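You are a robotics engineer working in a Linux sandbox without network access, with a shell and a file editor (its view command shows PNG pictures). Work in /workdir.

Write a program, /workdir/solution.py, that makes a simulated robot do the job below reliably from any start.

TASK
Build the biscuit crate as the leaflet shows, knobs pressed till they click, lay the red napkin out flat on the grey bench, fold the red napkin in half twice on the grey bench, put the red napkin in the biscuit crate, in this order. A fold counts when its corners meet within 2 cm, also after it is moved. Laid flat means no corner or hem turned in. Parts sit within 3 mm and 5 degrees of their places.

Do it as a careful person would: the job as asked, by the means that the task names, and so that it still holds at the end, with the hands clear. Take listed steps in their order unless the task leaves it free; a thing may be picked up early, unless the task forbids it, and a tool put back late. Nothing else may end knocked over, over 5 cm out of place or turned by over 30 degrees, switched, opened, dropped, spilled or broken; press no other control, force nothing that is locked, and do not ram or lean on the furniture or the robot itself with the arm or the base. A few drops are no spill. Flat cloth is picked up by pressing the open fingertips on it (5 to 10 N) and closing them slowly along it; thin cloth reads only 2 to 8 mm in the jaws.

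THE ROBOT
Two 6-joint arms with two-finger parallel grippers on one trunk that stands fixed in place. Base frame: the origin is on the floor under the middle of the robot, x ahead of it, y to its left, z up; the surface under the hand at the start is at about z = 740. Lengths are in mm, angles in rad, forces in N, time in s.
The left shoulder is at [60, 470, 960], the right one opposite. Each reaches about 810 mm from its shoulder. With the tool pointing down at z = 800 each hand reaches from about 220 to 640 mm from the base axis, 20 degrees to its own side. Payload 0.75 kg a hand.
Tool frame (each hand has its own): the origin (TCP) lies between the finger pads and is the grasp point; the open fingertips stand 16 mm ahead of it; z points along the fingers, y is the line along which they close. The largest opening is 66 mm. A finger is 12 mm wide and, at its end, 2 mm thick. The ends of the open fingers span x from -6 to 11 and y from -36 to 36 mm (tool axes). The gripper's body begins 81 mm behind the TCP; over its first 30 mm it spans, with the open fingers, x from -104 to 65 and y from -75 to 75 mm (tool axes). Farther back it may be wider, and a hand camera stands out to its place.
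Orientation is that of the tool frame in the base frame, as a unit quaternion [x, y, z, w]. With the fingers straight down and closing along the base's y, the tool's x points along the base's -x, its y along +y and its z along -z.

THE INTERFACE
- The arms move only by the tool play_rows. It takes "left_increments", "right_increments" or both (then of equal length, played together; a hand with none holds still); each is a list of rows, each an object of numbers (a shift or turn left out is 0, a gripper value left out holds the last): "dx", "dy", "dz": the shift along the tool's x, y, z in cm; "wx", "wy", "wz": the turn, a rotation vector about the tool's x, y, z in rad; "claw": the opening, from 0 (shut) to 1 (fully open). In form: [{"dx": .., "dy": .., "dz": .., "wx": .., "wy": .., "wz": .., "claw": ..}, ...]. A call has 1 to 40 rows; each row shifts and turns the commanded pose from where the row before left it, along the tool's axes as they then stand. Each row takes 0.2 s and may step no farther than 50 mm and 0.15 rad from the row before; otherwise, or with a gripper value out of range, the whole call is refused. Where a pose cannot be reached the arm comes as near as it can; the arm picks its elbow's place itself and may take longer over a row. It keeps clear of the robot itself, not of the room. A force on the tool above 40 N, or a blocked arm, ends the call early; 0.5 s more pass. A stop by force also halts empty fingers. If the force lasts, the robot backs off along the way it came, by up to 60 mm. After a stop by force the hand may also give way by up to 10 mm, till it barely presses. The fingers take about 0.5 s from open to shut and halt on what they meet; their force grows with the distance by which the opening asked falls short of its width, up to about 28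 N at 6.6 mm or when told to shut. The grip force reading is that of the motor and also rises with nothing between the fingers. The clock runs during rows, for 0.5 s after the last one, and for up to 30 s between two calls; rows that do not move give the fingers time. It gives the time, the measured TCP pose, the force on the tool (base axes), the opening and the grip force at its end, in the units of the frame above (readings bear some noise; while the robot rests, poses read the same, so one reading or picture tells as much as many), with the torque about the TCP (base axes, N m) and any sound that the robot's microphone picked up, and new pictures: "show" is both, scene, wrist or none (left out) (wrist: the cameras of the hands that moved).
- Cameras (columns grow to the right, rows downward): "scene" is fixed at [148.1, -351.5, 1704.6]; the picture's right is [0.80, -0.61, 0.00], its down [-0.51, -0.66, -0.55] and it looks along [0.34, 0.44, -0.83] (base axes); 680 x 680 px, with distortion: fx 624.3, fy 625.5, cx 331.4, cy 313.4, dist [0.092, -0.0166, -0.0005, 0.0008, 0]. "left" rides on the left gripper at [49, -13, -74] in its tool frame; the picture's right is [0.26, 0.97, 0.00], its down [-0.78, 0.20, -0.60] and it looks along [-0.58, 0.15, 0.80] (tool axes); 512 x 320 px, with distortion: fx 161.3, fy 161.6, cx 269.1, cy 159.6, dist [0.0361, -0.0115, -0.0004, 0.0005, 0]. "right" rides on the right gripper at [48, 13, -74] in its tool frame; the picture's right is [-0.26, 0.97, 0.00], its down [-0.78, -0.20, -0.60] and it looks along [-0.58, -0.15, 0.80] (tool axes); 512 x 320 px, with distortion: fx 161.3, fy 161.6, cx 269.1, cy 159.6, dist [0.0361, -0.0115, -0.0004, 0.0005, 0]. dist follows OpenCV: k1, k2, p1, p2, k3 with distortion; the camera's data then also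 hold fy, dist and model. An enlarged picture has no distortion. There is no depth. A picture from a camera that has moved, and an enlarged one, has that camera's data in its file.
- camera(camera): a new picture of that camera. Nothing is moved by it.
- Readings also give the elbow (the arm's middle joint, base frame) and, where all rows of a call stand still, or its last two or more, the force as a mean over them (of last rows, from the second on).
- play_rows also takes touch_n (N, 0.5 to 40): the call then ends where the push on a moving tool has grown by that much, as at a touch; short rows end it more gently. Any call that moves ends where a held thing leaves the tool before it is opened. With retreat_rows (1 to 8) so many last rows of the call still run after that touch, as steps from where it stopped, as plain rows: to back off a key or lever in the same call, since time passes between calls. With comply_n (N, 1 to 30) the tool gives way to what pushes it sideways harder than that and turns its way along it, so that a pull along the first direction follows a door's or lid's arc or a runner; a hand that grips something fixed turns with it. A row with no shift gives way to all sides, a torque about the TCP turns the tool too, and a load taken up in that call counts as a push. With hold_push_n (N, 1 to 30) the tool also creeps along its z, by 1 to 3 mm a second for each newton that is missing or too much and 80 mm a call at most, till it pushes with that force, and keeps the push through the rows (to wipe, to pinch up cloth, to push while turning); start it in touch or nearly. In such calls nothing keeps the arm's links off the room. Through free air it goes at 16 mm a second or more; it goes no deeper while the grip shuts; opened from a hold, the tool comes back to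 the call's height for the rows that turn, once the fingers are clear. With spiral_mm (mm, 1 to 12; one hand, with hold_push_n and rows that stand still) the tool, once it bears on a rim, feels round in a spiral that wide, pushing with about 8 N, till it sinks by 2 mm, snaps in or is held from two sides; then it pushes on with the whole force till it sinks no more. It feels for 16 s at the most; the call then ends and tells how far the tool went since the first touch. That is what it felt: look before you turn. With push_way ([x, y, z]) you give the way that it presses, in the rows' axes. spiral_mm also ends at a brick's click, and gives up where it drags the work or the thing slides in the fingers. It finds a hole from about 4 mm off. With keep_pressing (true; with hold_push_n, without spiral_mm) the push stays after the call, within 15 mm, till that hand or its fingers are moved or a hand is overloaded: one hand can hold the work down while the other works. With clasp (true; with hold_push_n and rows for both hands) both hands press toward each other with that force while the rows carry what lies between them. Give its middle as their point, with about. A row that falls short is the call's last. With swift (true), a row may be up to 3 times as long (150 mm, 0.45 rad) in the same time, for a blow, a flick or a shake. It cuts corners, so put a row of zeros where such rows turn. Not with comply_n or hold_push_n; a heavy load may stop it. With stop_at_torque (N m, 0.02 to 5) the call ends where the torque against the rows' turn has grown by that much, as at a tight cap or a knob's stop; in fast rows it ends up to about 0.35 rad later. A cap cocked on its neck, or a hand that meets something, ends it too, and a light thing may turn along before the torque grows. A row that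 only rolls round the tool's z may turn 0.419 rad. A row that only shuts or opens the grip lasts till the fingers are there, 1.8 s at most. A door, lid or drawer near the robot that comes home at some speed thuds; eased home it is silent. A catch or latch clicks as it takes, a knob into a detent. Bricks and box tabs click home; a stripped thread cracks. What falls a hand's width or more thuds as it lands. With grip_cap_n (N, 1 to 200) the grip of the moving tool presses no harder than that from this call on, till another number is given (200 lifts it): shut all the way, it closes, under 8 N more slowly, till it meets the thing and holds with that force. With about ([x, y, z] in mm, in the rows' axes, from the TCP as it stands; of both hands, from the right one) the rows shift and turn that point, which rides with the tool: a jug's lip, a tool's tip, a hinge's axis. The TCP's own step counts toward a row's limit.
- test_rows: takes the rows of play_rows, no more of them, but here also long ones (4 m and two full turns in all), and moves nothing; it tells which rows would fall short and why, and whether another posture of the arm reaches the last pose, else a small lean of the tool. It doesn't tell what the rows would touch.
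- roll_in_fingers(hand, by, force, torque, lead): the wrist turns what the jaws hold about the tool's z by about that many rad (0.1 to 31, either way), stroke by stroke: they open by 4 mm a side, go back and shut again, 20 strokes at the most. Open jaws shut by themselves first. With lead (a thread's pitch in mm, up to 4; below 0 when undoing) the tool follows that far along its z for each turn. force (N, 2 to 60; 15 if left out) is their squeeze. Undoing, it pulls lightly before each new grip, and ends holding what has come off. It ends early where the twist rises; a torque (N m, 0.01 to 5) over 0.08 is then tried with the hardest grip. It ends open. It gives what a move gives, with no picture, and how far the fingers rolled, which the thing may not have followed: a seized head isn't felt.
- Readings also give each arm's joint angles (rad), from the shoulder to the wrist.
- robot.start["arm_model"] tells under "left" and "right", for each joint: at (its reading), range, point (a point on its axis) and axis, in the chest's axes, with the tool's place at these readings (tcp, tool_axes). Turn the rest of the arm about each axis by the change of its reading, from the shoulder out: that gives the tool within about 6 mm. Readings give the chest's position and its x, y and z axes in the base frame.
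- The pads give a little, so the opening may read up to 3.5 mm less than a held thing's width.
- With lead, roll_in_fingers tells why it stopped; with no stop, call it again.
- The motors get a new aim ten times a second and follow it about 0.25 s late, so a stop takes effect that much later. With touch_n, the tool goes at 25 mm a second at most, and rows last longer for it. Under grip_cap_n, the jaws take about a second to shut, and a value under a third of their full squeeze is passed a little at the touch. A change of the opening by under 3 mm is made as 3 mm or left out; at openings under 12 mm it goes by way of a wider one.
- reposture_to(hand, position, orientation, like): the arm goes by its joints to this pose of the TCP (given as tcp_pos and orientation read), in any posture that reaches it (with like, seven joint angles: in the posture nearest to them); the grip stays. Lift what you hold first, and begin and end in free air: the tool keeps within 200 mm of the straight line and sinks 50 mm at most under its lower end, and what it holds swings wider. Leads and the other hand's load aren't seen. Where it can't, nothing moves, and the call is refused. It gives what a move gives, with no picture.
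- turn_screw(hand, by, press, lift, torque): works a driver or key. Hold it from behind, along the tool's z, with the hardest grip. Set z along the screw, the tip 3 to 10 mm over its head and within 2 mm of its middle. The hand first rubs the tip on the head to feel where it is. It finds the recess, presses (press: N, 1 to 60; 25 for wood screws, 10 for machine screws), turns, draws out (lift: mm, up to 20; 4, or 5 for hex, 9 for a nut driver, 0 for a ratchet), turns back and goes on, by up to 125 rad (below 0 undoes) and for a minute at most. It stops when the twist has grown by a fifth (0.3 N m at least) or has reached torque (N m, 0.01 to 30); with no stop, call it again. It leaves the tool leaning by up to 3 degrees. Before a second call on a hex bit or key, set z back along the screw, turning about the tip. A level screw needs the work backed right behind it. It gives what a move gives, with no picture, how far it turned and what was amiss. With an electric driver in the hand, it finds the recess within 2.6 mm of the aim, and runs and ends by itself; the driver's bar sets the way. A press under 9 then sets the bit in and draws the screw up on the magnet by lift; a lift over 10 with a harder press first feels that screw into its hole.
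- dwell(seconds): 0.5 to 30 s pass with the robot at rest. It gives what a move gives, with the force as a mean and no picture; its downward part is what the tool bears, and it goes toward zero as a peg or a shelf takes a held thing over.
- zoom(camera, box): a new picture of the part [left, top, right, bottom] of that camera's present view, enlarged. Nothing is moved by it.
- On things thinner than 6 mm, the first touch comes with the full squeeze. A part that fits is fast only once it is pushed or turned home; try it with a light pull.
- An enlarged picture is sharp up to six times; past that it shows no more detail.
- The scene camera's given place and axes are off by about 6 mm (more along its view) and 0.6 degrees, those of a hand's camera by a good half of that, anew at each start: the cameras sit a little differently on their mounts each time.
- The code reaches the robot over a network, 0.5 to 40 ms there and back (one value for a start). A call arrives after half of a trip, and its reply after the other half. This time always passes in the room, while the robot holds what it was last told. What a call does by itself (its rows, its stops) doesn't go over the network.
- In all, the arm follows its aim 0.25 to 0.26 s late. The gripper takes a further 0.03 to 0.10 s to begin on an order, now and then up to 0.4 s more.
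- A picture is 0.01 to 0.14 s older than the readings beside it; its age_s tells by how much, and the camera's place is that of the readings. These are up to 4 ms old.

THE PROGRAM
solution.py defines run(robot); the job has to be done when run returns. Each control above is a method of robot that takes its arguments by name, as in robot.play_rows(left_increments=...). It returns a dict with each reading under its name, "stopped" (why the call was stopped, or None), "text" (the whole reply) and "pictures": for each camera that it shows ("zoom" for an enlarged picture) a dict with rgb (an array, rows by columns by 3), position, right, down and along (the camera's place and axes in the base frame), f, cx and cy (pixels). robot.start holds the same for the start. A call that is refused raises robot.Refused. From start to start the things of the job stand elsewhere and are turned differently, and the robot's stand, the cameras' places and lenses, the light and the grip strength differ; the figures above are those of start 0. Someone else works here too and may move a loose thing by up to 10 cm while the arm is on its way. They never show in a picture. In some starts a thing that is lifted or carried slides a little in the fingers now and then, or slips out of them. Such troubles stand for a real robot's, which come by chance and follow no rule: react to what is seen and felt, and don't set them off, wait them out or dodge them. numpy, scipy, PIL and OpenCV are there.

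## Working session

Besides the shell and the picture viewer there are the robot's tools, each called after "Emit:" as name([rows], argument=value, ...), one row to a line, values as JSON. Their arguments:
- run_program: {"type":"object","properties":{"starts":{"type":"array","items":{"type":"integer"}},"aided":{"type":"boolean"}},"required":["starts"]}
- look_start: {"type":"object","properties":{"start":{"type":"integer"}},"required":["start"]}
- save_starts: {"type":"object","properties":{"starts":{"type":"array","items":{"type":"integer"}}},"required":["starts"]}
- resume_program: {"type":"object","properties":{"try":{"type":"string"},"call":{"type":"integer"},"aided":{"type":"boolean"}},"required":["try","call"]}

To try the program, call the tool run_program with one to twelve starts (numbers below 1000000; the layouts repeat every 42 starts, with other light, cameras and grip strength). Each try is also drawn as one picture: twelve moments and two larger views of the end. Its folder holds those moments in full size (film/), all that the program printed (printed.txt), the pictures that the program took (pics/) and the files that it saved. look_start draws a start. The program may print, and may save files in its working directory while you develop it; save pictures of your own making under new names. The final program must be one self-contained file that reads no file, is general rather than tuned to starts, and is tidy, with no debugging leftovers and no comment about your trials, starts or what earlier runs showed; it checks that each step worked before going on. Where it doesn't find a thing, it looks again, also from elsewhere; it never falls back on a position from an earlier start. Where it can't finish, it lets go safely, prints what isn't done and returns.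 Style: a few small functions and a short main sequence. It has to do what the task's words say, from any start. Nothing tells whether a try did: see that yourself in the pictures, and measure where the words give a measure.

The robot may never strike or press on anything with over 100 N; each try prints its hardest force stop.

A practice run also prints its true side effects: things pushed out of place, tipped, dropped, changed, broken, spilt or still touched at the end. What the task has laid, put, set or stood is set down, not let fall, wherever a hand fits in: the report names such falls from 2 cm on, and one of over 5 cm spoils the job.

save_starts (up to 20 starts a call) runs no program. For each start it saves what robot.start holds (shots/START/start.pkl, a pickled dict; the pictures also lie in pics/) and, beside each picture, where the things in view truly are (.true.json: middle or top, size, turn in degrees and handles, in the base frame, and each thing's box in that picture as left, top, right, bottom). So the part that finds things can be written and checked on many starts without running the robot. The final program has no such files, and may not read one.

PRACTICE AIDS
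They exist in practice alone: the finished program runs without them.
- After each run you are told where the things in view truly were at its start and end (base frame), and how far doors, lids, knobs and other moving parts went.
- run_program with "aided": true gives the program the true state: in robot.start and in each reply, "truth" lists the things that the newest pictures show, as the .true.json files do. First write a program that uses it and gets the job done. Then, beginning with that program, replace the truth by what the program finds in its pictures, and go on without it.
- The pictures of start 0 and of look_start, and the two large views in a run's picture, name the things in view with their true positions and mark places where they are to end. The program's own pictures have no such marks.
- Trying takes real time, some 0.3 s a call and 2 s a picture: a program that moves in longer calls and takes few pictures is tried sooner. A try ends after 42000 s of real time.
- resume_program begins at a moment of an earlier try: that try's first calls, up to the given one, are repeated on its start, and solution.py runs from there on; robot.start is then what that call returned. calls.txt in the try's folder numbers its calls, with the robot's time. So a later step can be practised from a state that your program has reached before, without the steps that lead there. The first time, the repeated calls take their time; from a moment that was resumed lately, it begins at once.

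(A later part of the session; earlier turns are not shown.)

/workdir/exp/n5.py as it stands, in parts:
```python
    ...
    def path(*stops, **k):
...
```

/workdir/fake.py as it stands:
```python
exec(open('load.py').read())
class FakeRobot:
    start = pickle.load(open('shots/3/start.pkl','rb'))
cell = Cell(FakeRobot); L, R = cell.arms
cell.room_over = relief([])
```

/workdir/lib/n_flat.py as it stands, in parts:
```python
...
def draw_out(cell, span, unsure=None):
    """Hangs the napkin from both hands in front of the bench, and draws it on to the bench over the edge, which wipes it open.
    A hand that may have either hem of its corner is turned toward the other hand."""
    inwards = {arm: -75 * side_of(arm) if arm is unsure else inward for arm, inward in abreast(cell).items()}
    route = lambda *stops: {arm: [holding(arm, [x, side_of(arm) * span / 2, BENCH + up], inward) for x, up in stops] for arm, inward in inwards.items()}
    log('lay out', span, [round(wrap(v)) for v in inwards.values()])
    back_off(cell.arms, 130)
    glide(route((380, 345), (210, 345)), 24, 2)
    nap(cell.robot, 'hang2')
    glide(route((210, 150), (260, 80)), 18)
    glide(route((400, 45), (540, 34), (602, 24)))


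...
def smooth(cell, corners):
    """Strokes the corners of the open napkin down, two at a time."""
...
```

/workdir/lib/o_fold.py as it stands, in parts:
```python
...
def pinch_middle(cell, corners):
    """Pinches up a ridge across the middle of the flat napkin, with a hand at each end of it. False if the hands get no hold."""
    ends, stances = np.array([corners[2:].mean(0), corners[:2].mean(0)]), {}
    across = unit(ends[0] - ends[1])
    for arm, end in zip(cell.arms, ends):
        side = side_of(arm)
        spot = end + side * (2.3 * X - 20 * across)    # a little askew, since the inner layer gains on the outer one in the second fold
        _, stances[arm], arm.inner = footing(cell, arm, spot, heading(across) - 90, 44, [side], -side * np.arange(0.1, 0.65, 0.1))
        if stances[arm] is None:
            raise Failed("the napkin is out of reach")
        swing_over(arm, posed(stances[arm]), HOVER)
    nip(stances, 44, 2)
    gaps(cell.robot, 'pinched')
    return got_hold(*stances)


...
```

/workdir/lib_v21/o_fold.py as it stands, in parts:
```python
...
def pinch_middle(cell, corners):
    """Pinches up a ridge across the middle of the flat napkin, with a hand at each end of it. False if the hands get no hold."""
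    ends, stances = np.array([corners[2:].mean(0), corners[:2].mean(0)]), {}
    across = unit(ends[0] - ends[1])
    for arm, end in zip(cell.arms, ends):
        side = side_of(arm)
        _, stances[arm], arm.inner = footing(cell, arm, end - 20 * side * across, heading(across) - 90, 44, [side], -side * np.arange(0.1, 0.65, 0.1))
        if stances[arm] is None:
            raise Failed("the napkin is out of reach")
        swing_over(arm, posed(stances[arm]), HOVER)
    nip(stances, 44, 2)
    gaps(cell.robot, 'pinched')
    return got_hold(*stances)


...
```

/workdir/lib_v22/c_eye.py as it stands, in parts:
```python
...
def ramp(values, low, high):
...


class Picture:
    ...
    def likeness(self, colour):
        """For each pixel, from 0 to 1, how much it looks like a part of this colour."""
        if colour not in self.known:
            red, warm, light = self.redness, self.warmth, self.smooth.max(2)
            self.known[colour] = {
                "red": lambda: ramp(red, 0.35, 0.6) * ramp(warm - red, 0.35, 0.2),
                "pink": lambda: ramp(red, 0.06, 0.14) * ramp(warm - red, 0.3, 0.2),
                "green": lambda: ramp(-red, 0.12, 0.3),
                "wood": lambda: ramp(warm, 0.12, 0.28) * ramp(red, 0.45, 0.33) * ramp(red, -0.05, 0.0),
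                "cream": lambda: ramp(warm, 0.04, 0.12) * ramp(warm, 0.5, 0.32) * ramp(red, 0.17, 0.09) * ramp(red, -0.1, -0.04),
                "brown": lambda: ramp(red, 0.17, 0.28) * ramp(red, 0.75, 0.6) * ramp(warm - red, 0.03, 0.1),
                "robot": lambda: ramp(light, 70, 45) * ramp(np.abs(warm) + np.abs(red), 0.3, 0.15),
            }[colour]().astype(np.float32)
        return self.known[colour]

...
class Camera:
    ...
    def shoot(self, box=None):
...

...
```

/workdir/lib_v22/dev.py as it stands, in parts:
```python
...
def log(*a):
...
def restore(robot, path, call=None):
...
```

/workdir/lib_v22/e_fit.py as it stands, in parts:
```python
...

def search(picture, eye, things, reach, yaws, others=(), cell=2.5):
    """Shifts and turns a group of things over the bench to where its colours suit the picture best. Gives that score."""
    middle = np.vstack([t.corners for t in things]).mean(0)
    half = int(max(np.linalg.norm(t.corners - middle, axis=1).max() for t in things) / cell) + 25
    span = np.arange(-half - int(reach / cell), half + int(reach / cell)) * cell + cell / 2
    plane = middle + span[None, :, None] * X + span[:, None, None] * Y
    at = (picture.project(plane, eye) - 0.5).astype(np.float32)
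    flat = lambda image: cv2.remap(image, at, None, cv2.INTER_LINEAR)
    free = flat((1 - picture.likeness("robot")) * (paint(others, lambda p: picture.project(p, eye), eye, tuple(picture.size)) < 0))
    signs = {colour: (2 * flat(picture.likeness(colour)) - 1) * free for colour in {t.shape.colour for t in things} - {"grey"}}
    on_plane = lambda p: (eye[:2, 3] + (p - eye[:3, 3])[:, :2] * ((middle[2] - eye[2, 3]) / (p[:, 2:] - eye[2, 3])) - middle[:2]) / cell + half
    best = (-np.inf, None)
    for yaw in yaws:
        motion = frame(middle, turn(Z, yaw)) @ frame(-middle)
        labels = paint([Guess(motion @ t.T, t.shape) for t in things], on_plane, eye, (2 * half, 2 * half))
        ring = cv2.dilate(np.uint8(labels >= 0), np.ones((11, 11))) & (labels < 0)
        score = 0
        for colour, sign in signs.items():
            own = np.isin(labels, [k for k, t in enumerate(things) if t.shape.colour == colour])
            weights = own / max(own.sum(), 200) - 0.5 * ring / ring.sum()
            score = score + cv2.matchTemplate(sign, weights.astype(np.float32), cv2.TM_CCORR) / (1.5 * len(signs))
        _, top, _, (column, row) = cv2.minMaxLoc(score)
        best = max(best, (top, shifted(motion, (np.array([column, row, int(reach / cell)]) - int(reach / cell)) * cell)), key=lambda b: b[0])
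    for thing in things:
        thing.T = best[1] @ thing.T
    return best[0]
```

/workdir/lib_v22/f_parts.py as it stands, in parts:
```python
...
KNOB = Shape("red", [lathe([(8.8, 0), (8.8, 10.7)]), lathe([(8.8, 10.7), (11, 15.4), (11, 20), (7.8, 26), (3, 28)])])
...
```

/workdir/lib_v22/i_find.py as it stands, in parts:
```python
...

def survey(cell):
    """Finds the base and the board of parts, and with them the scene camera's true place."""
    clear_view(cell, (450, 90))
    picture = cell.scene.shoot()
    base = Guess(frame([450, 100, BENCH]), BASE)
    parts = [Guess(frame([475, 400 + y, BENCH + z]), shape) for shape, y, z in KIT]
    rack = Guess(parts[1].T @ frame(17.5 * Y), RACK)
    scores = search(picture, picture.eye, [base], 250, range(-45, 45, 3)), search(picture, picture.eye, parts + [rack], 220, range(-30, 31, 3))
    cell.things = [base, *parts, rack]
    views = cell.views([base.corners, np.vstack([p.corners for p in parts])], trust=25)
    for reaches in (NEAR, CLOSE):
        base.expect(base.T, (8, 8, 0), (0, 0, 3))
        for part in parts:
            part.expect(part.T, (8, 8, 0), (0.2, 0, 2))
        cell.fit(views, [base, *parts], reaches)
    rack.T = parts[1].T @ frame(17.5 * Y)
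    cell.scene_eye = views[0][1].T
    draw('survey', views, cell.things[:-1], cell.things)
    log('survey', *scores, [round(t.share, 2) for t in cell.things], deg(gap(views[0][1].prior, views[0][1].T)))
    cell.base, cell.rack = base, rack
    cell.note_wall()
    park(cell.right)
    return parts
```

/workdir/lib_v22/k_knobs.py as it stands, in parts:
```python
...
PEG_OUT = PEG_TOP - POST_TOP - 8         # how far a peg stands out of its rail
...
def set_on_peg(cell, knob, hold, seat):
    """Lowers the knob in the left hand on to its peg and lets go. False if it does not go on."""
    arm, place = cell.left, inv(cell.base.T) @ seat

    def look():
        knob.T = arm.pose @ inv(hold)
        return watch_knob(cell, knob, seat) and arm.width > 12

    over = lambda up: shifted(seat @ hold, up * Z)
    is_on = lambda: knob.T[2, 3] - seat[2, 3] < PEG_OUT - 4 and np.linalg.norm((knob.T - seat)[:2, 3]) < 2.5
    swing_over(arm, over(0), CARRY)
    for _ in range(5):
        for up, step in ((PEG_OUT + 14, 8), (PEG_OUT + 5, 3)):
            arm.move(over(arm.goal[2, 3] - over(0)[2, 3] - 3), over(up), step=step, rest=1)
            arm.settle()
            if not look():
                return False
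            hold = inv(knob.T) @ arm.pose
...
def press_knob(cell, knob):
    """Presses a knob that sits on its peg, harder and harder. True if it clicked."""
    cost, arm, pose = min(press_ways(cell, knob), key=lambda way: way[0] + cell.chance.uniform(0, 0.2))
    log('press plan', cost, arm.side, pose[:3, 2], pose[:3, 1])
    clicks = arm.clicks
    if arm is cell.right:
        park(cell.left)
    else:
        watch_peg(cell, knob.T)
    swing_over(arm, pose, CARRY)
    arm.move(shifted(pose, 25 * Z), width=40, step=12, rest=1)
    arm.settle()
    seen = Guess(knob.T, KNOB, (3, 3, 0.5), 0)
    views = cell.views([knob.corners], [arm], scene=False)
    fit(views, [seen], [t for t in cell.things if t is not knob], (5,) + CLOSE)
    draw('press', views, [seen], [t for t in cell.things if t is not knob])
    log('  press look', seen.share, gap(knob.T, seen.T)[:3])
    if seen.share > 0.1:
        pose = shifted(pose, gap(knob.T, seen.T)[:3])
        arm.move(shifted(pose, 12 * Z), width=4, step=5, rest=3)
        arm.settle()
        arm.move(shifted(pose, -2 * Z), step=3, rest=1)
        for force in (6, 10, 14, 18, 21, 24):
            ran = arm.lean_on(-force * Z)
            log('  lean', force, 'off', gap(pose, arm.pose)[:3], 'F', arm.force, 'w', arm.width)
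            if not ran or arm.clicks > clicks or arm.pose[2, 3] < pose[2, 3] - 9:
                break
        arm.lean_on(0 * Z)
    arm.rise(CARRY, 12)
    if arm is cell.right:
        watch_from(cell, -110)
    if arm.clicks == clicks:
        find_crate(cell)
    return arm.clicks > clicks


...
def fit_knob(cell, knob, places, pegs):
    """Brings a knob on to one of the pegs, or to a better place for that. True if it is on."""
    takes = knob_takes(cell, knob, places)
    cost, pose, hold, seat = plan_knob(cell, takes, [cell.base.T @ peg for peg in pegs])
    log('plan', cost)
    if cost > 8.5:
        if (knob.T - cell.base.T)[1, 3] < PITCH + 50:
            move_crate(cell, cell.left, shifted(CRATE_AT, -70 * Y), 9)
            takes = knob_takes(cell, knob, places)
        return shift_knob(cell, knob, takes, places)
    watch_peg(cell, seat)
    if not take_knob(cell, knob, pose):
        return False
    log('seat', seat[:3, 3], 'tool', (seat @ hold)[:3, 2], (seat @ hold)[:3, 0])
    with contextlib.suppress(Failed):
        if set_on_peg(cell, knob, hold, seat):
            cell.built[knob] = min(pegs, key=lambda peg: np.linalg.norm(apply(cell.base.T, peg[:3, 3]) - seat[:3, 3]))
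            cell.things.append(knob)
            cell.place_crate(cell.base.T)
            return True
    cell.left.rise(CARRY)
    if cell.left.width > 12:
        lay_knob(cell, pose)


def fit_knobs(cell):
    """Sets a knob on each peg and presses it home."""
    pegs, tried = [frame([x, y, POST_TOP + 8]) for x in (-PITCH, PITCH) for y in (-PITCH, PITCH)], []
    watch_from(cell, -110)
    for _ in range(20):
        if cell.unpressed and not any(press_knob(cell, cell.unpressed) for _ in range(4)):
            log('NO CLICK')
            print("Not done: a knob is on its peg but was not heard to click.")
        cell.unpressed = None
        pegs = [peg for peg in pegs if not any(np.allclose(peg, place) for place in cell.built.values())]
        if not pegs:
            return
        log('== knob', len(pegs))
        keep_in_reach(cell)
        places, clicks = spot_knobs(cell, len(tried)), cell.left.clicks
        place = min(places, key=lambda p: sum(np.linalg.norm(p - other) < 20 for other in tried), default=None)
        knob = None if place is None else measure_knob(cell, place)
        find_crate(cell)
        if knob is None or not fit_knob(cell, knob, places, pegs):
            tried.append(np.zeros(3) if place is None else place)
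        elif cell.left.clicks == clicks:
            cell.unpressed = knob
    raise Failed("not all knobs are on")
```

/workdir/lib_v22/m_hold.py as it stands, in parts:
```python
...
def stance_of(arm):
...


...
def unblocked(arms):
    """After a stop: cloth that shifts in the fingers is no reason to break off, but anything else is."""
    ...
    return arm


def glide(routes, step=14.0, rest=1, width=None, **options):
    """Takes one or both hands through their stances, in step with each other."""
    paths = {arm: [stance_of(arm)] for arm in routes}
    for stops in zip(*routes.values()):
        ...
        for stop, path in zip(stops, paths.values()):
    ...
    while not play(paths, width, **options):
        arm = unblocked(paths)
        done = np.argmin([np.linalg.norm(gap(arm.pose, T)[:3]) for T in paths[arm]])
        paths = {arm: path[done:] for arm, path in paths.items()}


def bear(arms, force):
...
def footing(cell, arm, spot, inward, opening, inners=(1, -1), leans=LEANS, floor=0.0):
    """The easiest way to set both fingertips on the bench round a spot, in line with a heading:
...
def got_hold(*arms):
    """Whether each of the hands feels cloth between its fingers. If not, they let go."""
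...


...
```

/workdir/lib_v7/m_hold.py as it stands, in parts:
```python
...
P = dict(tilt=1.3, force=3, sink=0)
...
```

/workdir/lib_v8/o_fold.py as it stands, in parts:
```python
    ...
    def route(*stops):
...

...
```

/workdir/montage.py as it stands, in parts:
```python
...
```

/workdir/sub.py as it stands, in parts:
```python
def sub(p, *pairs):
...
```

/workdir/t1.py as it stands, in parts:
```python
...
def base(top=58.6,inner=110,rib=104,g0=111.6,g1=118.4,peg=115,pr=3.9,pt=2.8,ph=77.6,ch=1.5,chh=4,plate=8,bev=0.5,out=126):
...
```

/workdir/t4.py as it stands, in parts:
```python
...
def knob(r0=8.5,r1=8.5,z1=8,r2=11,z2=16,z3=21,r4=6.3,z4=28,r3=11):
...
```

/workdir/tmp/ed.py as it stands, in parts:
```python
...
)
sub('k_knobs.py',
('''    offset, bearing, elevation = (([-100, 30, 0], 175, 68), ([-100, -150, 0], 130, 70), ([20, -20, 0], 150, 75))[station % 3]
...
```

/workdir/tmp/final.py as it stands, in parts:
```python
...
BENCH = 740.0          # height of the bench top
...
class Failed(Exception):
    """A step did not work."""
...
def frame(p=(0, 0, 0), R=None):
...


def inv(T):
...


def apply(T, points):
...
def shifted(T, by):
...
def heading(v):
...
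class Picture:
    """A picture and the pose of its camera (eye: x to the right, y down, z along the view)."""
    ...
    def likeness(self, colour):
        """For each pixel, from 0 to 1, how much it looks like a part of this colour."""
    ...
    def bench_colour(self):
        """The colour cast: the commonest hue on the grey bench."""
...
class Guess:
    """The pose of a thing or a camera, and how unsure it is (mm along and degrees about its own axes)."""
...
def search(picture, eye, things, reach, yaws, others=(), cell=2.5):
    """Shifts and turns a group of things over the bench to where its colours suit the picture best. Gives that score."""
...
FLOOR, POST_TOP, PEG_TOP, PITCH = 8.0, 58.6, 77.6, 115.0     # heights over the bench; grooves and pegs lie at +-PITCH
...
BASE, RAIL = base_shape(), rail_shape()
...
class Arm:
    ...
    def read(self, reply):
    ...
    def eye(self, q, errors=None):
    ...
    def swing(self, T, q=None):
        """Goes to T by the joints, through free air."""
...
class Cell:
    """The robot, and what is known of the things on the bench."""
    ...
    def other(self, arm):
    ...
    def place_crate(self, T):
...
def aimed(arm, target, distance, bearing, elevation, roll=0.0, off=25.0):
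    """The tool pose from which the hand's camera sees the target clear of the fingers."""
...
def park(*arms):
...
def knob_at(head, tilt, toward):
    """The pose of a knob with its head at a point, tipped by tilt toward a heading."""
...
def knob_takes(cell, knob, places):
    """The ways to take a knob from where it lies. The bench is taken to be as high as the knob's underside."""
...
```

```bash
cd /workdir && cat > tmp/dr.py <<'E'
import glob,re,numpy as np
n=0
for d in sorted(glob.glob('runs/16[5-8]_*/')+glob.glob('runs/158_*/')):
    L=open(d+'log.txt').read().split('\n')
    for i,l in enumerate(L):
        if 'lay out' in l:
            n+=1
            j=next((j for j in range(i,min(i+12,len(L))) if 'hang2' in L[j]),None)
            if j is None: continue
            st=[re.search(r'row \d+ \(\w+',m).group(0) for m in L[i:j] if 'STOP' in m and 'row' in m]
            C=np.array(eval(re.search(r'(\[\[.*\]\])',L[j]).group(1)))
            if st: print(d[5:-1],l[:40],st,np.sort(C[:,2]),L[j].split()[-1])
print(n)
E
python3 tmp/dr.py; grep -n -A14 -E '^ *84[45] ' runs/168_start117/calls.txt | cut -c1-200 | head -8; cat lib/dev.py | head -120
```

```text
158_start47 2022 #1359 lay out 269.00 [-75, 8] ['row 6 (right'] [ 769  821 1098 1101] 1101.00
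158_start56  970 #791 lay out 269.00 [-75, 96] ['row 12 (right'] [ 806  831 1060 1095] 1107.00
158_start56 1234 #920 lay out 269.00 [-89, 75] ['row 3 (left'] [ 764  820 1090 1102] 1102.00
158_start64 1791 #1174 lay out 269.00 [-75, 92] ['row 4 (right'] [ 805  832 1083 1092] 1104.00
158_start71 1321 #943 lay out 269.00 [-75, -80] ['row 5 (right'] [ 789  825 1083 1107] 1107.00
158_start74 1986 #1293 lay out 300 [-132, 166] ['row 23 (right'] [ 870  903 1045 1095] 1105.00
158_start78 1731 #1202 lay out 269.00 [-83, 75] ['row 4 (left'] [ 819  822 1070 1121] 1121.00
165_start48 2107 #1334 lay out 269.00 [-92, 75] ['row 3 (left'] [ 778  811 1086 1106] 1106.00
165_start64  806 #653 lay out 269.00 [9, 75] ['row 15 (left'] [ 786  856 1060 1083] 1099.00
165_start79 1706 #1208 lay out 269.00 [-97, 75] ['row 3 (right'] [ 815  816 1093 1104] 1104.00
166_start101 1227 #925 lay out 269.00 [-2, 82] ['row 3 (left', 'row 7 (right'] [ 747  790  819 1093] 1100.00
166_start104 1310 #1040 lay out 296.85 [-92, 165] ['row 13 (right'] [ 806  936 1043 1091] 1103.00
166_start104 2304 #1609 lay out 269.00 [-2, 8] ['row 6 (left'] [ 697  765  881 1092] 1102.00
166_start85 1119 #838 lay out 269.00 [0, 92] ['row 5 (right'] [ 781  816 1084 1095] 1101.00
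166_start87 2303 #1510 lay out 269.00 [0, -6] ['row 6 (right'] [ 760  793 1080 1101] 1104.00
166_start91 2588 #1729 lay out 269.00 [-100, 75] ['row 16 (left'] [ 824  825 1105 1107] 1107.00
166_start96 1042 #843 lay out 269.00 [0, 75] ['row 7 (left'] [ 700  783  843 1062] 1096.00
166_start97 1057 #787 lay out 269.00 [-75, 85] ['row 5 (right'] [ 687  773  814 1100] 1100.00
168_start117 1056 #843 lay out 269.00 [-75, -80] ['row 18 (right', 'row 5 (left'] [ 1 10 17 70] 76.00
168_start118  936 #719 lay out 269.00 [-4, 75] ['row 17 (right'] [ 741  778  842 1102] 1102.00
435
844:844 1057.7 s play_rows
845:845 1062.6 s play_rows
846-846 1064.7 s play_rows
847-847 1066.2 s play_rows
848-848 1066.3 s camera
849-849 1070.2 s play_rows
850-850 1076.5 s play_rows
851-851 1078.2 s play_rows


import time, pickle, os
np.set_printoptions(precision=1, suppress=True, linewidth=200)
LOG = open('log.txt', 'w')
CLOCK = [0.0, 0]; SEEN = {}
def log(*a):
    print('%4.0f #%d' % tuple(CLOCK), *['%.2f' % x if isinstance(x, float) else x for x in a], file=LOG); LOG.flush()
class Spy:
    def __init__(s, robot): s.r = robot; s.start = robot.start; s.Refused = robot.Refused
    def __getattr__(s, n):
        f = getattr(s.r, n)
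        def g(**k):
            CLOCK[1] += 1
            r = f(**k)
            if 'clock' in r: CLOCK[0] = r['clock']
            if P.get('jaws') and 'left_width' in r: log('      jaws', n, {a: b for a, b in k.items() if 'incr' not in a and n == 'play_rows'}, [np.round([row['claw'] * 66 for row in v if 'claw' in row][-2:], 1).tolist() for a, v in k.items() if 'incr' in a], r['left_width'], r['left_grasp_force'], '|', r['right_width'], r['right_grasp_force'])
            for name in {t['name'] for t in r.get('truth', [])}:
                for c in [np.array(t['centre']) for t in r['truth'] if t['name'] == name and 'centre' in t and 'napkin' not in name]:
                    old = SEEN.setdefault(name, [])
                    if all(np.linalg.norm(c - o) > 12 for o in old):
                        old.append(c)
                        if c[2] < 800 and CLOCK[1] > 8: log('   TRUTH', name, c)
            if r.get('stopped'): log('   STOP', n, r['stopped'][:150])
            for l in r.get('text', '').split('\n'):
                if 'out of reach' in l: log('   SHORT', l[:200])
            for l in r.get('text', '').split('\n'):
                if 'sound' in l or 'hear' in l: log('   SOUND', l[:150])
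            return r
        return g
def rep(a, tag=''):
    g = gap(a.goal, a.pose)
    log(tag, a.side[0], 'p', a.pose[:3, 3], 'err', g[:3], np.degrees(g[3:]), 'F', a.force, 'w', a.width)
def truths(robot, cam='scene'):
    return robot.camera(camera=cam).get('truth', [])
def truth(robot, name, cam='scene'):
    return [t for t in truths(robot, cam) if t['name'] == name]
def true_frame(t,z=740,dyaw=90):
    return frame([*t['centre'][:2],z],turn(Z,t['yaw']+dyaw))
def deg(g): return np.r_[g[:3], np.degrees(g[3:])]
def draw(name, views, things, others=()):
    ims=[]
    for pic, eye in views:
        im = pic.rgb.copy()
        for t in things:
            pts,px,n,free=visible_edges(t,list(things)+[o for o in others if o not in things],pic,eye.T,False)
            for p,f in zip(px,free):
                x,y=p.astype(int); im[y:y+2,x:x+2]=(0,255,255) if f else (0,0,255)
        k=400/im.shape[0]
        ims.append(cv2.resize(im,None,fx=k,fy=k,interpolation=cv2.INTER_AREA if k<1 else cv2.INTER_CUBIC))
    cv2.imwrite('v%04d_%s.jpg' % (CLOCK[1], name), np.hstack(ims)[..., ::-1])
def checkpoint(cell, name):
    import copy
    r = cell.robot
    for o in (cell, cell.scene, *cell.arms, *[a.camera for a in cell.arms]): o.robot = None
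    shapes = {id(globals()[n]): n for n in ('BASE', 'RAIL', 'RED', 'CREAM', 'GREEN', 'KNOB', 'RACK')}
    state = dict(call=CLOCK[1], end=cell.bench_end, scene_eye=cell.scene_eye, things=[(t.T, shapes[id(t.shape)], cell.built.get(t)) for t in cell.things],
                 arms=[{k: v for k, v in a.__dict__.items() if k not in ('camera', 'robot', 'holding')} for a in cell.arms], start=r.start)
    for o in (cell, cell.scene, *cell.arms, *[a.camera for a in cell.arms]): o.robot = r
    pickle.dump(state, open('%s%d.pkl' % (name, CLOCK[1]), 'wb')); log('CHECKPOINT', name)
def restore(robot, path, call=None):
    state = pickle.load(open(path, 'rb')); now = robot.start
    robot.start = state['start']; CLOCK[1] = call or state['call']
    cell = Cell(robot); cell.scene_eye = state['scene_eye']; cell.bench_end = state.get('end', -np.inf)
    for a, d in zip(cell.arms, state['arms']): a.__dict__.update(d)
    if call:
        now = robot.dwell(seconds=0.5)
        for a in cell.arms:
            a.read(now); a.goal, a.q, a.aim, a.at, a.trim = a.pose, a.joints, a.told(a.joints), a.joints, np.zeros(6)
    for T, n, place in state['things']:
        t = Guess(T, globals()[n]); cell.things.append(t)
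        if place is not None: cell.built[t] = place
        if n == 'BASE': cell.base = t
        if n == 'RACK': cell.rack = t
    return cell
def draw_look(look, middle, half, name='look', marks=()):
    h = half * 1.15; n = 330 if half > 120 else 200
    xs = middle[0] + np.linspace(h, -h, n); ys = middle[1] + np.linspace(h, -h, n)
    P = np.stack(np.broadcast_arrays(xs[:, None], ys[None, :], 741.), -1)
    im = cv2.remap(look.picture.rgb, (look.picture.project(P, look.eye) - 0.5).astype(np.float32), None, cv2.INTER_LINEAR)
    px = lambda p: (int((middle[1] + h - p[1]) * (n - 1) / (2 * h)), int((middle[0] + h - p[0]) * (n - 1) / (2 * h)))
    for T in marks:
        if np.ndim(T) == 1: cv2.circle(im, px(T), 3, (0, 0, 255), 1)
        else:
            for d in (X, Y): cv2.line(im, px(T[:3, 3]), px(apply(T, 30 * d)), (0, 0, 255), 1)
    cv2.imwrite(('v%04d_%s.jpg' if half > 120 or PEEK[0] else 'h%04d_%s.jpg') % (CLOCK[1], name), im[..., ::-1])
    p = look.picture
    if not marks: pickle.dump(dict(rgb=p.rgb, f=p.f, centre=p.centre, eye=look.eye, white=p.white, middle=middle, half=half), open('v%04d_%s.pkl' % (CLOCK[1], name), 'wb'))
def snap(arm, at, tag, half=55):
    pic = arm.camera.shoot(arm.camera.box_round(np.asarray(at) + block([-half, half], [-half, half], [0, 25]), arm.eye(arm.joints), 0))
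    cv2.imwrite('p%04d_%s.jpg' % (CLOCK[1], tag), pic.rgb[..., ::-1])
ORACLE = [None]
def gaps(robot, tag, layers=0, cam='scene'):
    t = nap(robot, tag, cam); ORACLE[0] = None
    if t:
        C = np.array(t['own_corners']); C[:, 2] = np.maximum(C[:, 2], 740)
        g = [round(float(np.linalg.norm(C[i] - C[j]))) for i, j in ((0, 1), (0, 2), (0, 3), (1, 2), (1, 3), (2, 3))]
        log('      gaps', tag, g)
        if layers > 1 and P.get('oracle'): ORACLE[0] = (sorted(g)[1] if layers == 2 else max(g)) <= P['oracle']
def nap(robot, tag='', cam='scene'):
    if 'truth' not in robot.start: return
    r = robot.camera(camera=cam)
    if tag in ('hang2', 'end') or tag[:1] == '!': cv2.imwrite('v%04d_s_%s.jpg' % (CLOCK[1], tag), np.asarray(r['pictures'][cam]['rgb'])[..., ::-1])
    for t in r.get('truth', []):
        if 'napkin' in t['name']:
            log('   NAP', tag, np.array(t['own_corners']).astype(int).tolist(), t['lies_open'], t['top_z']); return t
PEEK = [False]; P = {}
def peek(arms, tag, half=40):
    if PEEK[0]:
        for a in arms: snap(a, stance_of(a)[:3] - 8 * Z, tag + a.side[0], half); rep(a, '    ' + tag)
def next_params():
    import json
    todo = json.load(open('/workdir/tmp/params.json')); json.dump(todo[1:], open('/workdir/tmp/params.json', 'w'))
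    P.update(todo[0]); log('PARAMS', todo[0])
def zoomed(cell, at, tag, half=200):
    pic = cell.scene.shoot(cell.scene.box_round(np.asarray(at) + block([-half, half], [-half, half], [0]), cell.scene_eye, 0))
    cv2.imwrite('p%04d_%s.jpg' % (CLOCK[1], tag), pic.rgb[..., ::-1])
def trace(cell, tag):
    F = cell.base.T @ frame(FLOOR * Z, turn(Z, 45)); arm = cell.right
    t = nap(cell.robot, tag, 'left')
```

```bash
cd /workdir && cat lk.py | head -20; cat tmp/wb.py | head -30; cat > tmp/w115.py <<'E'
import json,glob
exec(open('lk.py').read())
from PIL import Image
def load(p):
    d=json.load(open(p+'.json')); d['rgb']=np.array(Image.open(p+'.png').convert('RGB')); return d
d='runs/168_start115/pics/'
white=Picture(load(d+'000_scene')).bench_colour(); print(white.round(3).tolist())
p=Picture(load(d+'004_zoom'),white)
for y in range(270,430,10): print(y,p.rgb[y,410],'%.3f %.3f'%(p.redness[y,410],p.warmth[y,410]),p.rgb[y,295],'%.3f %.3f'%(p.redness[y,295],p.warmth[y,295]))
cv2.imwrite('tmp/m.jpg',np.hstack([p.likeness('wood'),p.likeness('cream')])*255)
E
python3 tmp/w115.py; grep -h ' survey ' runs/16[5-8]_*/log.txt runs/158_*/log.txt | awk '{print $4,$6}' | sort -n | head -12 | tr '\n' ';'
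```

```text
exec(open('fake.py').read())
def load_look(f, floor=0):
    d = pickle.load(open(f,'rb')); e = d['eye']
    pic = Picture(dict(rgb=d['rgb'], f=d['f'], cx=d['centre'][0], cy=d['centre'][1], right=e[:3,0], down=e[:3,1], along=e[:3,2], position=e[:3,3]), d['white'])
    off = MAP[..., :2] - np.array(d['middle'])[:2]
    return Look([], pic, e, floor, (), (np.abs(off).max(2) < 108) & (off[..., 0] > -92) if floor else True), d
def top(look, middle, h, n=600, marks=(), floor=0):
    xs = middle[0] + np.linspace(h, -h, n); ys = middle[1] + np.linspace(h, -h, n)
    Pp = np.stack(np.broadcast_arrays(xs[:, None], ys[None, :], 741.+floor), -1)
    im = cv2.remap(look.picture.rgb, (look.picture.project(Pp, look.eye) - 0.5).astype(np.float32), None, cv2.INTER_LINEAR)
    px = lambda p: (int((middle[1] + h - p[1]) * (n - 1) / (2 * h)), int((middle[0] + h - p[0]) * (n - 1) / (2 * h)))
    for pts, col in marks:
        for p in pts: cv2.circle(im, px(p), 3, col, -1 if len(pts) < 70 else 1)
    return im[..., ::-1].copy()
import sys,glob,json,pickle; sys.path.insert(0,'/workdir')
src=''.join(open(f).read() for f in sorted(glob.glob('lib/[a-z]_*.py')))
exec(src)
np.set_printoptions(precision=3,suppress=True)
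for d in sorted(glob.glob('runs/158_*')):
    f=sorted(glob.glob(d+'/[a-z][a-z]*[0-9].pkl'))[0]
    st=pickle.load(open(f,'rb'))['start']
    print(d,[Picture(st['pictures'][c]).bench_colour() for c in ('scene','left','right')], st['right_tcp_pos'])
[1.0199999809265137, 0.9950000047683716, 0.9350000023841858]
270 [254 247 180] -0.000 0.245 [234 228 214] 0.000 0.001
280 [255 254 191] -0.017 0.198 [234 228 215] -0.001 -0.004
290 [255 254 218] -0.024 0.070 [238 234 221] -0.007 -0.011
300 [255 251 184] -0.005 0.238 [248 244 232] -0.008 -0.018
310 [254 255 217] -0.027 0.072 [248 243 232] -0.007 -0.018
320 [255 255 225] -0.025 0.040 [248 244 231] -0.008 -0.017
330 [255 255 200] -0.025 0.154 [249 245 233] -0.006 -0.019
340 [255 254 193] -0.024 0.187 [250 246 234] -0.009 -0.023
350 [255 255 210] -0.025 0.104 [248 245 233] -0.010 -0.023
360 [255 255 235] -0.025 -0.004 [251 246 237] -0.004 -0.026
370 [254 254 195] -0.024 0.170 [252 248 237] -0.006 -0.025
380 [255 255 227] -0.025 0.031 [251 246 236] -0.007 -0.027
390 [255 255 245] -0.025 -0.047 [253 249 239] -0.009 -0.030
400 [254 254 219] -0.025 0.060 [255 250 240] -0.005 -0.028
410 [255 255 218] -0.025 0.072 [255 251 241] -0.010 -0.030
420 [255 255 252] -0.025 -0.069 [255 254 244] -0.020 -0.043
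0.06 [0.03,;0.40 [0.36,;0.40 [0.46,;0.43 [0.55,;0.45 [0.83,;0.47 [0.81,;0.53 [0.89,;0.72 [0.89,;0.76 [0.86,;0.77 [0.89,;0.79 [0.8,;0.82 [0.83,;[ WARN:0@3.844] global loadsave.cpp:1063 imwrite_ Unsupported depth image for selected encoder is fallbacked to CV_8U.
```

View /workdir/tmp/m.jpg

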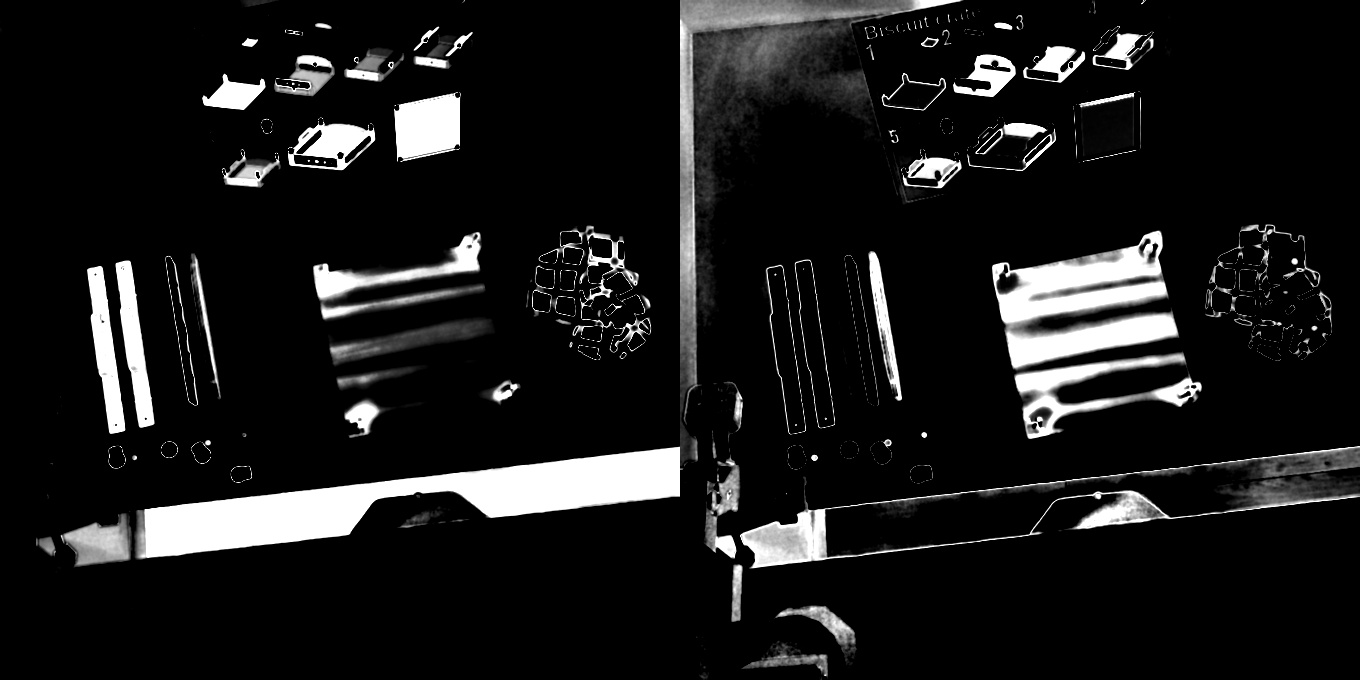

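```bash
cd /workdir && cat fake.py | head -30; cat > tmp/k112.py <<'E'
exec(open('fake.py').read())
import glob
f=glob.glob('runs/168_start112/walls*.pkl')[0]
class R:
    start=None
    class Refused(Exception): pass
cell=restore(R(),f)
print(cell.rack.T[:3,3],heading(cell.rack.T[:,0]),cell.base.T[:3,3])
for tilt,h in ((100,28),(82,20),(82,10),(100,10)):
  for dy in (0,-70):
    T0=cell.base.T.copy(); cell.place_crate(shifted(T0,dy*Y))
    T=knob_at(np.zeros(3),tilt,h); T=shifted(T,np.array([408.1,265,750.5])-apply(T,14*Z))
    k=Guess(T,KNOB); takes=knob_takes(cell,k,[])
    print(tilt,h,dy,len(takes),min([v[0] for v in takes.values()],default=None))
    cell.place_crate(T0)
E
python3 tmp/k112.py; grep -n -E "^(RACK|BOARD|KNOB|BULB)" -A2 lib/f_parts.py; grep -n "def swing_over" -A12 lib/*.py; grep -n "def column" -A14 lib/*.py
```

```text
exec(open('load.py').read())
class FakeRobot:
    start = pickle.load(open('shots/3/start.pkl','rb'))
cell = Cell(FakeRobot); L, R = cell.arms
cell.room_over = relief([])
31:KNOB = Shape("red", [lathe([(8.8, 0), (8.8, 10.7)]), lathe([(8.8, 10.7), (11, 15.4), (11, 20), (7.8, 26), (3, 28)])])
32:BULB = np.array([0, 0, 17.7])            # the middle of a knob's head
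33:RACK = Shape("grey", [block([-121, 121], [-68, 68], [0, 11.5])])
34:BOARD = Shape("grey", [block([-185, 135], [-75, 150], [-8, 0]), block([-100, 100], [75, 150], [0, 12])]
35-              + [lathe([(3, 0), (3, 8)], (-165, 37.5 + y), 8) for y in (-80, -27, 27, 80)], spacing=50)
lib/j_crate.py:23:def swing_over(arm, T, top):
lib/j_crate.py-24-    cost, q = column(arm, T, top)
lib/j_crate.py-25-    if q is None:
lib/j_crate.py-26-        raise Failed(f"the {arm.side} arm cannot reach {T[:3, 3].round()}")
lib/j_crate.py-27-    arm.swing(shifted(T, (top - T[2, 3]) * Z), q)
lib/j_crate.py-28-
lib/j_crate.py-29-
lib/j_crate.py-30-def grip_height(part):
lib/j_crate.py-31-    return 32.0 if part.shape is RAIL else part.shape.corners[:, 2].max() - 14
lib/j_crate.py-32-
lib/j_crate.py-33-
lib/j_crate.py-34-def wall_holds(part):
lib/j_crate.py-35-    """The ways to hold a side or a rail in its middle, leaning along it, each with a cost."""
lib/j_crate.py:16:def column(arm, T, top):
lib/j_crate.py-17-    """The strain of going straight down to T from the height top, and the posture up there."""
lib/j_crate.py-18-    start = arm.posture(T)
lib/j_crate.py-19-    postures = None if start is None else arm.postures(line(T, shifted(T, (top - T[2, 3]) * Z), step=45), start)
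lib/j_crate.py-20-    return (np.inf, None) if postures is None else (max(map(strain, [start] + postures)), postures[-1])
lib/j_crate.py-21-
lib/j_crate.py-22-
lib/j_crate.py-23-def swing_over(arm, T, top):
lib/j_crate.py-24-    cost, q = column(arm, T, top)
lib/j_crate.py-25-    if q is None:
lib/j_crate.py-26-        raise Failed(f"the {arm.side} arm cannot reach {T[:3, 3].round()}")
lib/j_crate.py-27-    arm.swing(shifted(T, (top - T[2, 3]) * Z), q)
lib/j_crate.py-28-
lib/j_crate.py-29-
lib/j_crate.py-30-def grip_height(part):Traceback (most recent call last):
  File "/workdir/tmp/k112.py", line 7, in <module>
    cell=restore(R(),f)
         ^^^^^^^
NameError: name 'restore' is not defined
```

```bash
cd /workdir && cat load.py; cat > tmp/rs.py <<'E'
exec(open('fake.py').read())
import glob
def restored(f):
    state=pickle.load(open(f,'rb'))
    class R: start=state['start']
    cell=Cell(R); cell.scene_eye=state['scene_eye']
    for a,d in zip(cell.arms,state['arms']): a.__dict__.update(d)
    for T,n,place in state['things']:
        t=Guess(T,globals()[n]); cell.things.append(t)
        if place is not None: cell.built[t]=place
        if n=='BASE': cell.base=t
        if n=='RACK': cell.rack=t
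    return cell
E
cat > tmp/k112.py <<'E'
exec(open('tmp/rs.py').read())
cell=restored(glob.glob('runs/168_start112/walls*.pkl')[0])
print(cell.rack.T[:3,3],heading(cell.rack.T[:,0]),cell.base.T[:3,3], apply(inv(cell.rack.T),[408.1,265,750.5]))
for tilt,h in ((100,28),(82,20),(82,10),(100,10)):
  for dy in (0,-70):
    T0=cell.base.T.copy(); cell.place_crate(shifted(T0,dy*Y))
    T=knob_at(np.zeros(3),tilt,h); T=shifted(T,np.array([408.1,265,750.5])-apply(T,14*Z))
    k=Guess(T,KNOB); takes=knob_takes(cell,k,[])
    print(tilt,h,dy,len(takes),min([v[0] for v in takes.values()],default=None))
    cell.place_crate(T0)
E
python3 tmp/k112.py | grep -v rise; grep -h -A3 "^.*survey" runs/168_start112/log.txt | head -3; grep "CHECKPOINT" runs/168_start112/log.txt
```

```text
import glob
for _f in sorted(glob.glob('/workdir/lib/[a-z]_*.py')):
    exec(compile(open(_f).read(), _f, 'exec'))
import pickle, json, time
from PIL import Image
from montage import montage
np.set_printoptions(precision=2, suppress=True, linewidth=200, legacy="1.25")
def pic_of(d,white=(1,1,1)):
    E=d['eye']
    return Picture(dict(rgb=d['rgb'],f=d['f'],cx=d['centre'][0],cy=d['centre'][1],right=E[:3,0],down=E[:3,1],along=E[:3,2],position=E[:3,3]),d.get('white',white))
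def overlay(pic,eye,things,up=1,others=()):
    im=cv2.resize(pic.rgb,None,fx=up,fy=up,interpolation=cv2.INTER_CUBIC).copy()
    for t in things:
        pts,px,n,free=visible_edges(t,list(things)+list(others),pic,eye,False)
        for p,f in zip(px,free):
            x,y=(p*up).astype(int); im[y:y+1+(up>1),x:x+1+(up>1)]=(0,255,255) if f else (0,0,255)
    return im
def rectify(pic,eye,T,origin,u,v,ur,vr,k=12,grid=2):
    us=np.arange(ur[0],ur[1],1/k); vs=np.arange(vr[1],vr[0],-1/k)
    P=np.array(origin,float)+us[None,:,None]*np.array(u)+vs[:,None,None]*np.array(v)
    px=(pic.project(apply(T,P),eye)-0.5).astype(np.float32)
    im=cv2.remap(pic.rgb,px,None,cv2.INTER_CUBIC).copy()
    for a in range(int(np.ceil(ur[0])),int(ur[1])+1):
        if a%grid: continue
        x=int((a-ur[0])*k)
        for b in range(int(np.ceil(vr[0])),int(vr[1])+1):
            if b%grid: continue
            y=int((vr[1]-b)*k); cv2.circle(im,(x,y),1 if (a%10==0 or b%10==0) else 0,(0,0,255),-1)
        if a%(5*grid)==0 or grid<=2 and a%4==0: cv2.putText(im,str(a),(x-8,im.shape[0]-4),0,0.35,(0,0,0),1)
    for b in range(int(np.ceil(vr[0])),int(vr[1])+1):
        if b%(5*grid)==0 or grid<=2 and b%4==0: cv2.putText(im,str(b),(1,int((vr[1]-b)*k)+3),0,0.35,(0,0,0),1)
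    return im
def log(*a): print(*['%.2f' % x if isinstance(x, float) else x for x in a])
class NoCell: things=[]
def look_of(d): return Look(NoCell, pic_of(d), d['eye'])
[475.78 353.21 748.01] 0.19641467248534744 [405.03  74.45 740.  ] [-67.98 -87.97   2.53]
100 28 0 0 None
100 28 -70 17 4.5778074943923714
82 20 0 0 None
82 20 -70 21 3.7562751585922465
82 10 0 0 None
82 10 -70 24 2.447902554703199
100 10 0 0 None
100 10 -70 21 2.351446285433411
   5 #5 survey 0.95 0.71 [0.84, 0.94, 0.96, 0.96, 0.92, 0.84, 0.82, 0.0] [ 4.8  1.7 -8.7  0.3  0.3 -0.2]
   9 #12 cal left 851 952 [ 0.2  0.4 -0.5] [-0.2 -0.1 -0. ]
  12 #19 cal left 756 981 [-1.6 -0.7 -1. ] [ 0.  -0.3  0. ]
 388 #354 CHECKPOINT walls
1359 #1108 CHECKPOINT built
1397 #1131 CHECKPOINT room
1909 #1397 CHECKPOINT flat
1957 #1425 CHECKPOINT once
2117 #1527 CHECKPOINT twice
2145 #1545 CHECKPOINT ahead
2228 #1594 CHECKPOINT over
```

```bash
cd /workdir && cp -r lib lib_v22b && cat > tmp/e.py <<'E'
import sys; sys.path.insert(0,'/workdir')
from sub import sub
sub('c_eye.py',
('''"wood": lambda: ramp(warm, 0.12, 0.28) * ramp(red, 0.45, 0.33) * ramp(red, -0.05, 0.0),''',
 '''"wood": lambda: np.maximum(ramp(warm, 0.12, 0.28) * ramp(red, 0.45, 0.33) * ramp(red, -0.05, 0.0), self.likeness("glaring wood")),
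                "glaring wood": lambda: ramp(self.smooth[..., :2].min(2), 248, 252) * ramp(self.smooth[..., 2], 244, 234) * ramp(warm, 0.01, 0.07),'''))
sub('i_find.py',
('''def survey(cell):''','''def spot_base(cell, picture):
    """Roughly where the crate's base is in a picture of the scene. If it does not stand out there, the left hand's camera looks for it."""
    arm, middle, base = cell.left, frame([450, 100, BENCH]), Guess(np.eye(4), BASE)

    def shows(view):
        base.T = middle
        return search(view, view.eye, [base], 250, range(-45, 45, 3)) > 0.25

    if not shows(picture) or P.get('second'):
        arm.swing(aimed(arm, middle[:3, 3], 400, 140, 65))
        if not shows(arm.camera.shoot()):
            raise Failed("the crate's base is not to be seen")
        park(arm)
        search(picture, picture.eye, [base], 45, range(-6, 7, 3))
    return base


def survey(cell):'''),
('''    base = Guess(frame([450, 100, BENCH]), BASE)
''','''    base = spot_base(cell, picture)
'''),
('''    scores = search(picture, picture.eye, [base], 250, range(-45, 45, 3)), search(picture''','''    search(picture'''),
("log('survey', *scores, ","log('survey', base.T[:3, 3], "))
sub('k_knobs.py',
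('''    is_on = lambda: knob.T[2, 3] - seat[2, 3] < PEG_OUT - 4 and''','''    is_on = lambda: knob.T[2, 3] - seat[2, 3] < 4.5 and'''),
('''< PITCH + 50:''','''< PITCH + (50 if cost < np.inf else 110):'''),
('''    if seen.share > 0.1:
''','''    knob.share = seen.share
    if seen.share > 0.1:
'''))
sub('m_hold.py',
('''in step with each other."""
    paths = {arm: [stance_of(arm)] for arm in routes}''','''in step with each other. False if cloth shifted in the fingers on the way."""
    paths, steady = {arm: [stance_of(arm)] for arm in routes}, True'''),
('''        arm = unblocked(paths)
''','''        arm, steady = unblocked(paths), False
'''),
('''        paths = {arm: path[done:] for arm, path in paths.items()}
''','''        paths = {arm: path[done:] for arm, path in paths.items()}
    return steady
'''))
sub('n_flat.py',
('''    glide(route((380, 345), (210, 345)), 24, 2)
''','''    if not glide(route((400, 345)), 24, 3) and not got_hold(*cell.arms):
        raise Failed("the napkin has slipped from the fingers")
    glide(route((210, 345)), 24, 2)
'''))
sub('o_fold.py',
('''        spot = end + side * (2.3 * X - 20 * across)    # a little askew, since the inner layer gains on the outer one in the second fold
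        _, stances[arm], arm.inner = footing(cell, arm, spot,''','''        _, stances[arm], arm.inner = footing(cell, arm, end - 20 * side * across,'''))
E
python3 tmp/e.py; grep -n "class Guess" -A32 lib/e_fit.py; grep -h -E ' peg ' runs/16[5-8]_*/log.txt runs/158_*/log.txt | python3 -c "
import sys,re,numpy as np
z=[[float(v) for v in re.search(r'off \[(.*?)\]',l).group(1).split()] for l in sys.stdin]
z=np.array(z); z=z[(z[:,2]<9)&(np.hypot(z[:,0],z[:,1])<2.5)]; print(np.histogram(z[:,2],np.arange(-1,10,0.5)))"; grep -h 'press look' runs/16[5-8]_*/log.txt runs/158_*/log.txt | awk '{print $5}' | sort -n | head -20 | tr '\n' ' '
```

```text
5:class Guess:
6-    """The pose of a thing or a camera, and how unsure it is (mm along and degrees about its own axes)."""
7-
8-    def __init__(self, T, shape=None, shift=0.0, tilt=0.0):
9-        self.shape, self.seen, self.matched = shape, 0, 0
10-        self.expect(T, shift, tilt)
11-
12-    def expect(self, T, shift=0.0, tilt=0.0, axes=None):
13-        self.T = self.prior = T
14-        spread = np.r_[np.ones(3) * shift + 1e-3, np.radians(np.ones(3) * tilt) + 1e-6]
15-        axes = np.kron(np.eye(2), T[:3, :3] if axes is None else axes)
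16-        self.stiffness, self.doubt = axes / spread ** 2 @ axes.T, axes * spread ** 2 @ axes.T
17-        return self
18-
19-    @property
20-    def corners(self):
21-        return apply(self.T, self.shape.corners)
22-
23-    @property
24-    def share(self):
25-        """The share of its edges that the last fit found in the pictures."""
26-        return self.matched / max(self.seen, 40)
27-
28-
29-def blocked(things, starts, ways, shrink=0.12):
30-    hit = np.zeros(len(starts), bool)
31-    for thing in things:
32-        hit |= thing.shape.crossed(apply(inv(thing.T), starts), ways @ thing.T[:3, :3], shrink)
33-    return hit
34-
35-
36-def visible_edges(thing, things, picture, eye, outline_only):
37-    """Edge points of the thing that the camera should see, their normals in the picture, and which are outline."""
(array([ 0,  0,  0,  3, 75, 62, 30, 11,  9,  6,  3,  1,  0,  0,  1,  0,  2,
        5, 16,  8,  0]), array([-1. , -0.5,  0. ,  0.5,  1. ,  1.5,  2. ,  2.5,  3. ,  3.5,  4. ,
        4.5,  5. ,  5.5,  6. ,  6.5,  7. ,  7.5,  8. ,  8.5,  9. ,  9.5]))
0.00 0.00 0.00 0.00 0.00 0.00 0.00 0.00 0.00 0.00 0.02 0.13 0.16 0.17 0.24 0.32 0.39 0.47 0.54 0.56 
```

```bash
cd /workdir && cat > tmp/e.py <<'E'
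import sys; sys.path.insert(0,'/workdir')
from sub import sub
sub('k_knobs.py',
('''seat[2, 3] < 4.5 and''','''seat[2, 3] < 5.2 and'''),
('''    knob.share = seen.share
''',''),
('''harder and harder. True if it clicked."""''','''harder and harder. Gives whether it was seen there, and whether it clicked."""'''),
('''    return arm.clicks > clicks
''','''    return seen.share > 0.1, arm.clicks > clicks


def press_home(cell, knob):
    """Presses a knob till it clicks. One that is not to be seen on its peg counts as loose again."""
    sightings = 0
    for _ in range(4):
        seen, clicked = press_knob(cell, knob)
        if clicked:
            return
        sightings += seen
    log('NO CLICK', sightings)
    if sightings:
        print("Not done: a knob is on its peg but was not heard to click.")
    else:
        cell.things.remove(knob)
        del cell.built[knob]
'''),
('''        if cell.unpressed and not any(press_knob(cell, cell.unpressed) for _ in range(4)):
            log('NO CLICK')
            print("Not done: a knob is on its peg but was not heard to click.")
''','''        if cell.unpressed:
            press_home(cell, cell.unpressed)
'''))
E
python3 tmp/e.py; cat > tmp/w115.py <<'E'
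import json,glob
exec(open('fake.py').read())
from multiprocessing import Pool
def load(p):
    d=json.load(open(p+'.json')); d['rgb']=np.array(Image.open(p+'.png').convert('RGB')); return d
def one(d):
    white=Picture(load(d+'000_scene')).bench_colour()
    p=Picture(load(sorted(glob.glob(d+'00?_zoom.png'))[0][:-4]),white); out=[]
    for old in (1,0):
        p.known={'glaring wood':np.zeros(p.rgb.shape[:2],np.float32)} if old else {}
        b=Guess(frame([450,100,BENCH]),BASE); s=search(p,p.eye,[b],250,range(-45,45,3)); out+=[s,*b.T[:2,3],heading(b.T[:,0])]
    return d,np.array(out)
ds=[d for d in glob.glob('runs/16[5-8]_*/pics/')+glob.glob('runs/158_*/pics/') if glob.glob(d+'00?_zoom.png')]
print(len(ds))
for d,o in Pool(8).map(one,ds):
    if abs(o[0]-o[4])>0.01 or o[4]<0.6: print(d,o)
E
time python3 tmp/w115.py; cat exp/full.py exp/d_in.py
```

```text
56
runs/168_start115/pics/ [  0.06 240.   282.5  -42.     0.61 460.    47.5    6.  ]
runs/166_start84/pics/ [  0.53 490.   135.     6.     0.53 490.   135.     6.  ]
runs/167_start45/pics/ [  0.84 485.    57.5   12.     0.86 485.    57.5   12.  ]
runs/168_start118/pics/ [  0.72 480.    57.5   -9.     0.81 480.    57.5   -9.  ]
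runs/165_start45/pics/ [  0.84 485.    57.5   12.     0.86 485.    57.5   12.  ]
runs/168_start119/pics/ [  0.45 497.5   52.5    6.     0.91 497.5   52.5    6.  ]
runs/166_start101/pics/ [  0.43 467.5   77.5    9.     0.58 467.5   77.5    9.  ]
runs/165_start50/pics/ [  0.4 450.   67.5  -3.    0.4 450.   67.5  -3. ]
runs/158_start74/pics/ [  0.47 487.5  100.     3.     0.85 487.5  100.     3.  ]
runs/158_start50/pics/ [  0.4 450.   67.5  -3.    0.4 450.   67.5  -3. ]
runs/158_start45/pics/ [  0.84 485.    57.5   12.     0.86 485.    57.5   12.  ]


PATIENCE = 2000.0; PEEK[0] = False
_build = build_crate
def build_crate(cell):
    try: _build(cell)
    except (Failed, cell.robot.Refused) as e:
        log('BUILD FAILED', e); print('BUILD FAILED', e); free_hands(cell)
def peeking(f):
    def g(*a):
        PEEK[0] = True
        try: return f(*a)
        finally: PEEK[0] = False
    return g
lay_double, fold_again, press_fold, put_in = map(peeking, (lay_double, fold_again, press_fold, put_in))
_tidy = tidy_in_crate
def tidy_in_crate(cell):
    peeking(_tidy)(cell)
    log('STOWED'); print('stowed', CLOCK)
    if CLOCK[0] < PATIENCE - 300 and 'truth' in cell.robot.start: raise Failed('once more')
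PEEK[0] = True
put_in(cell); log('STOWED')
real	0m36.532s
user	1m0.515s
sys	0m5.496s
```

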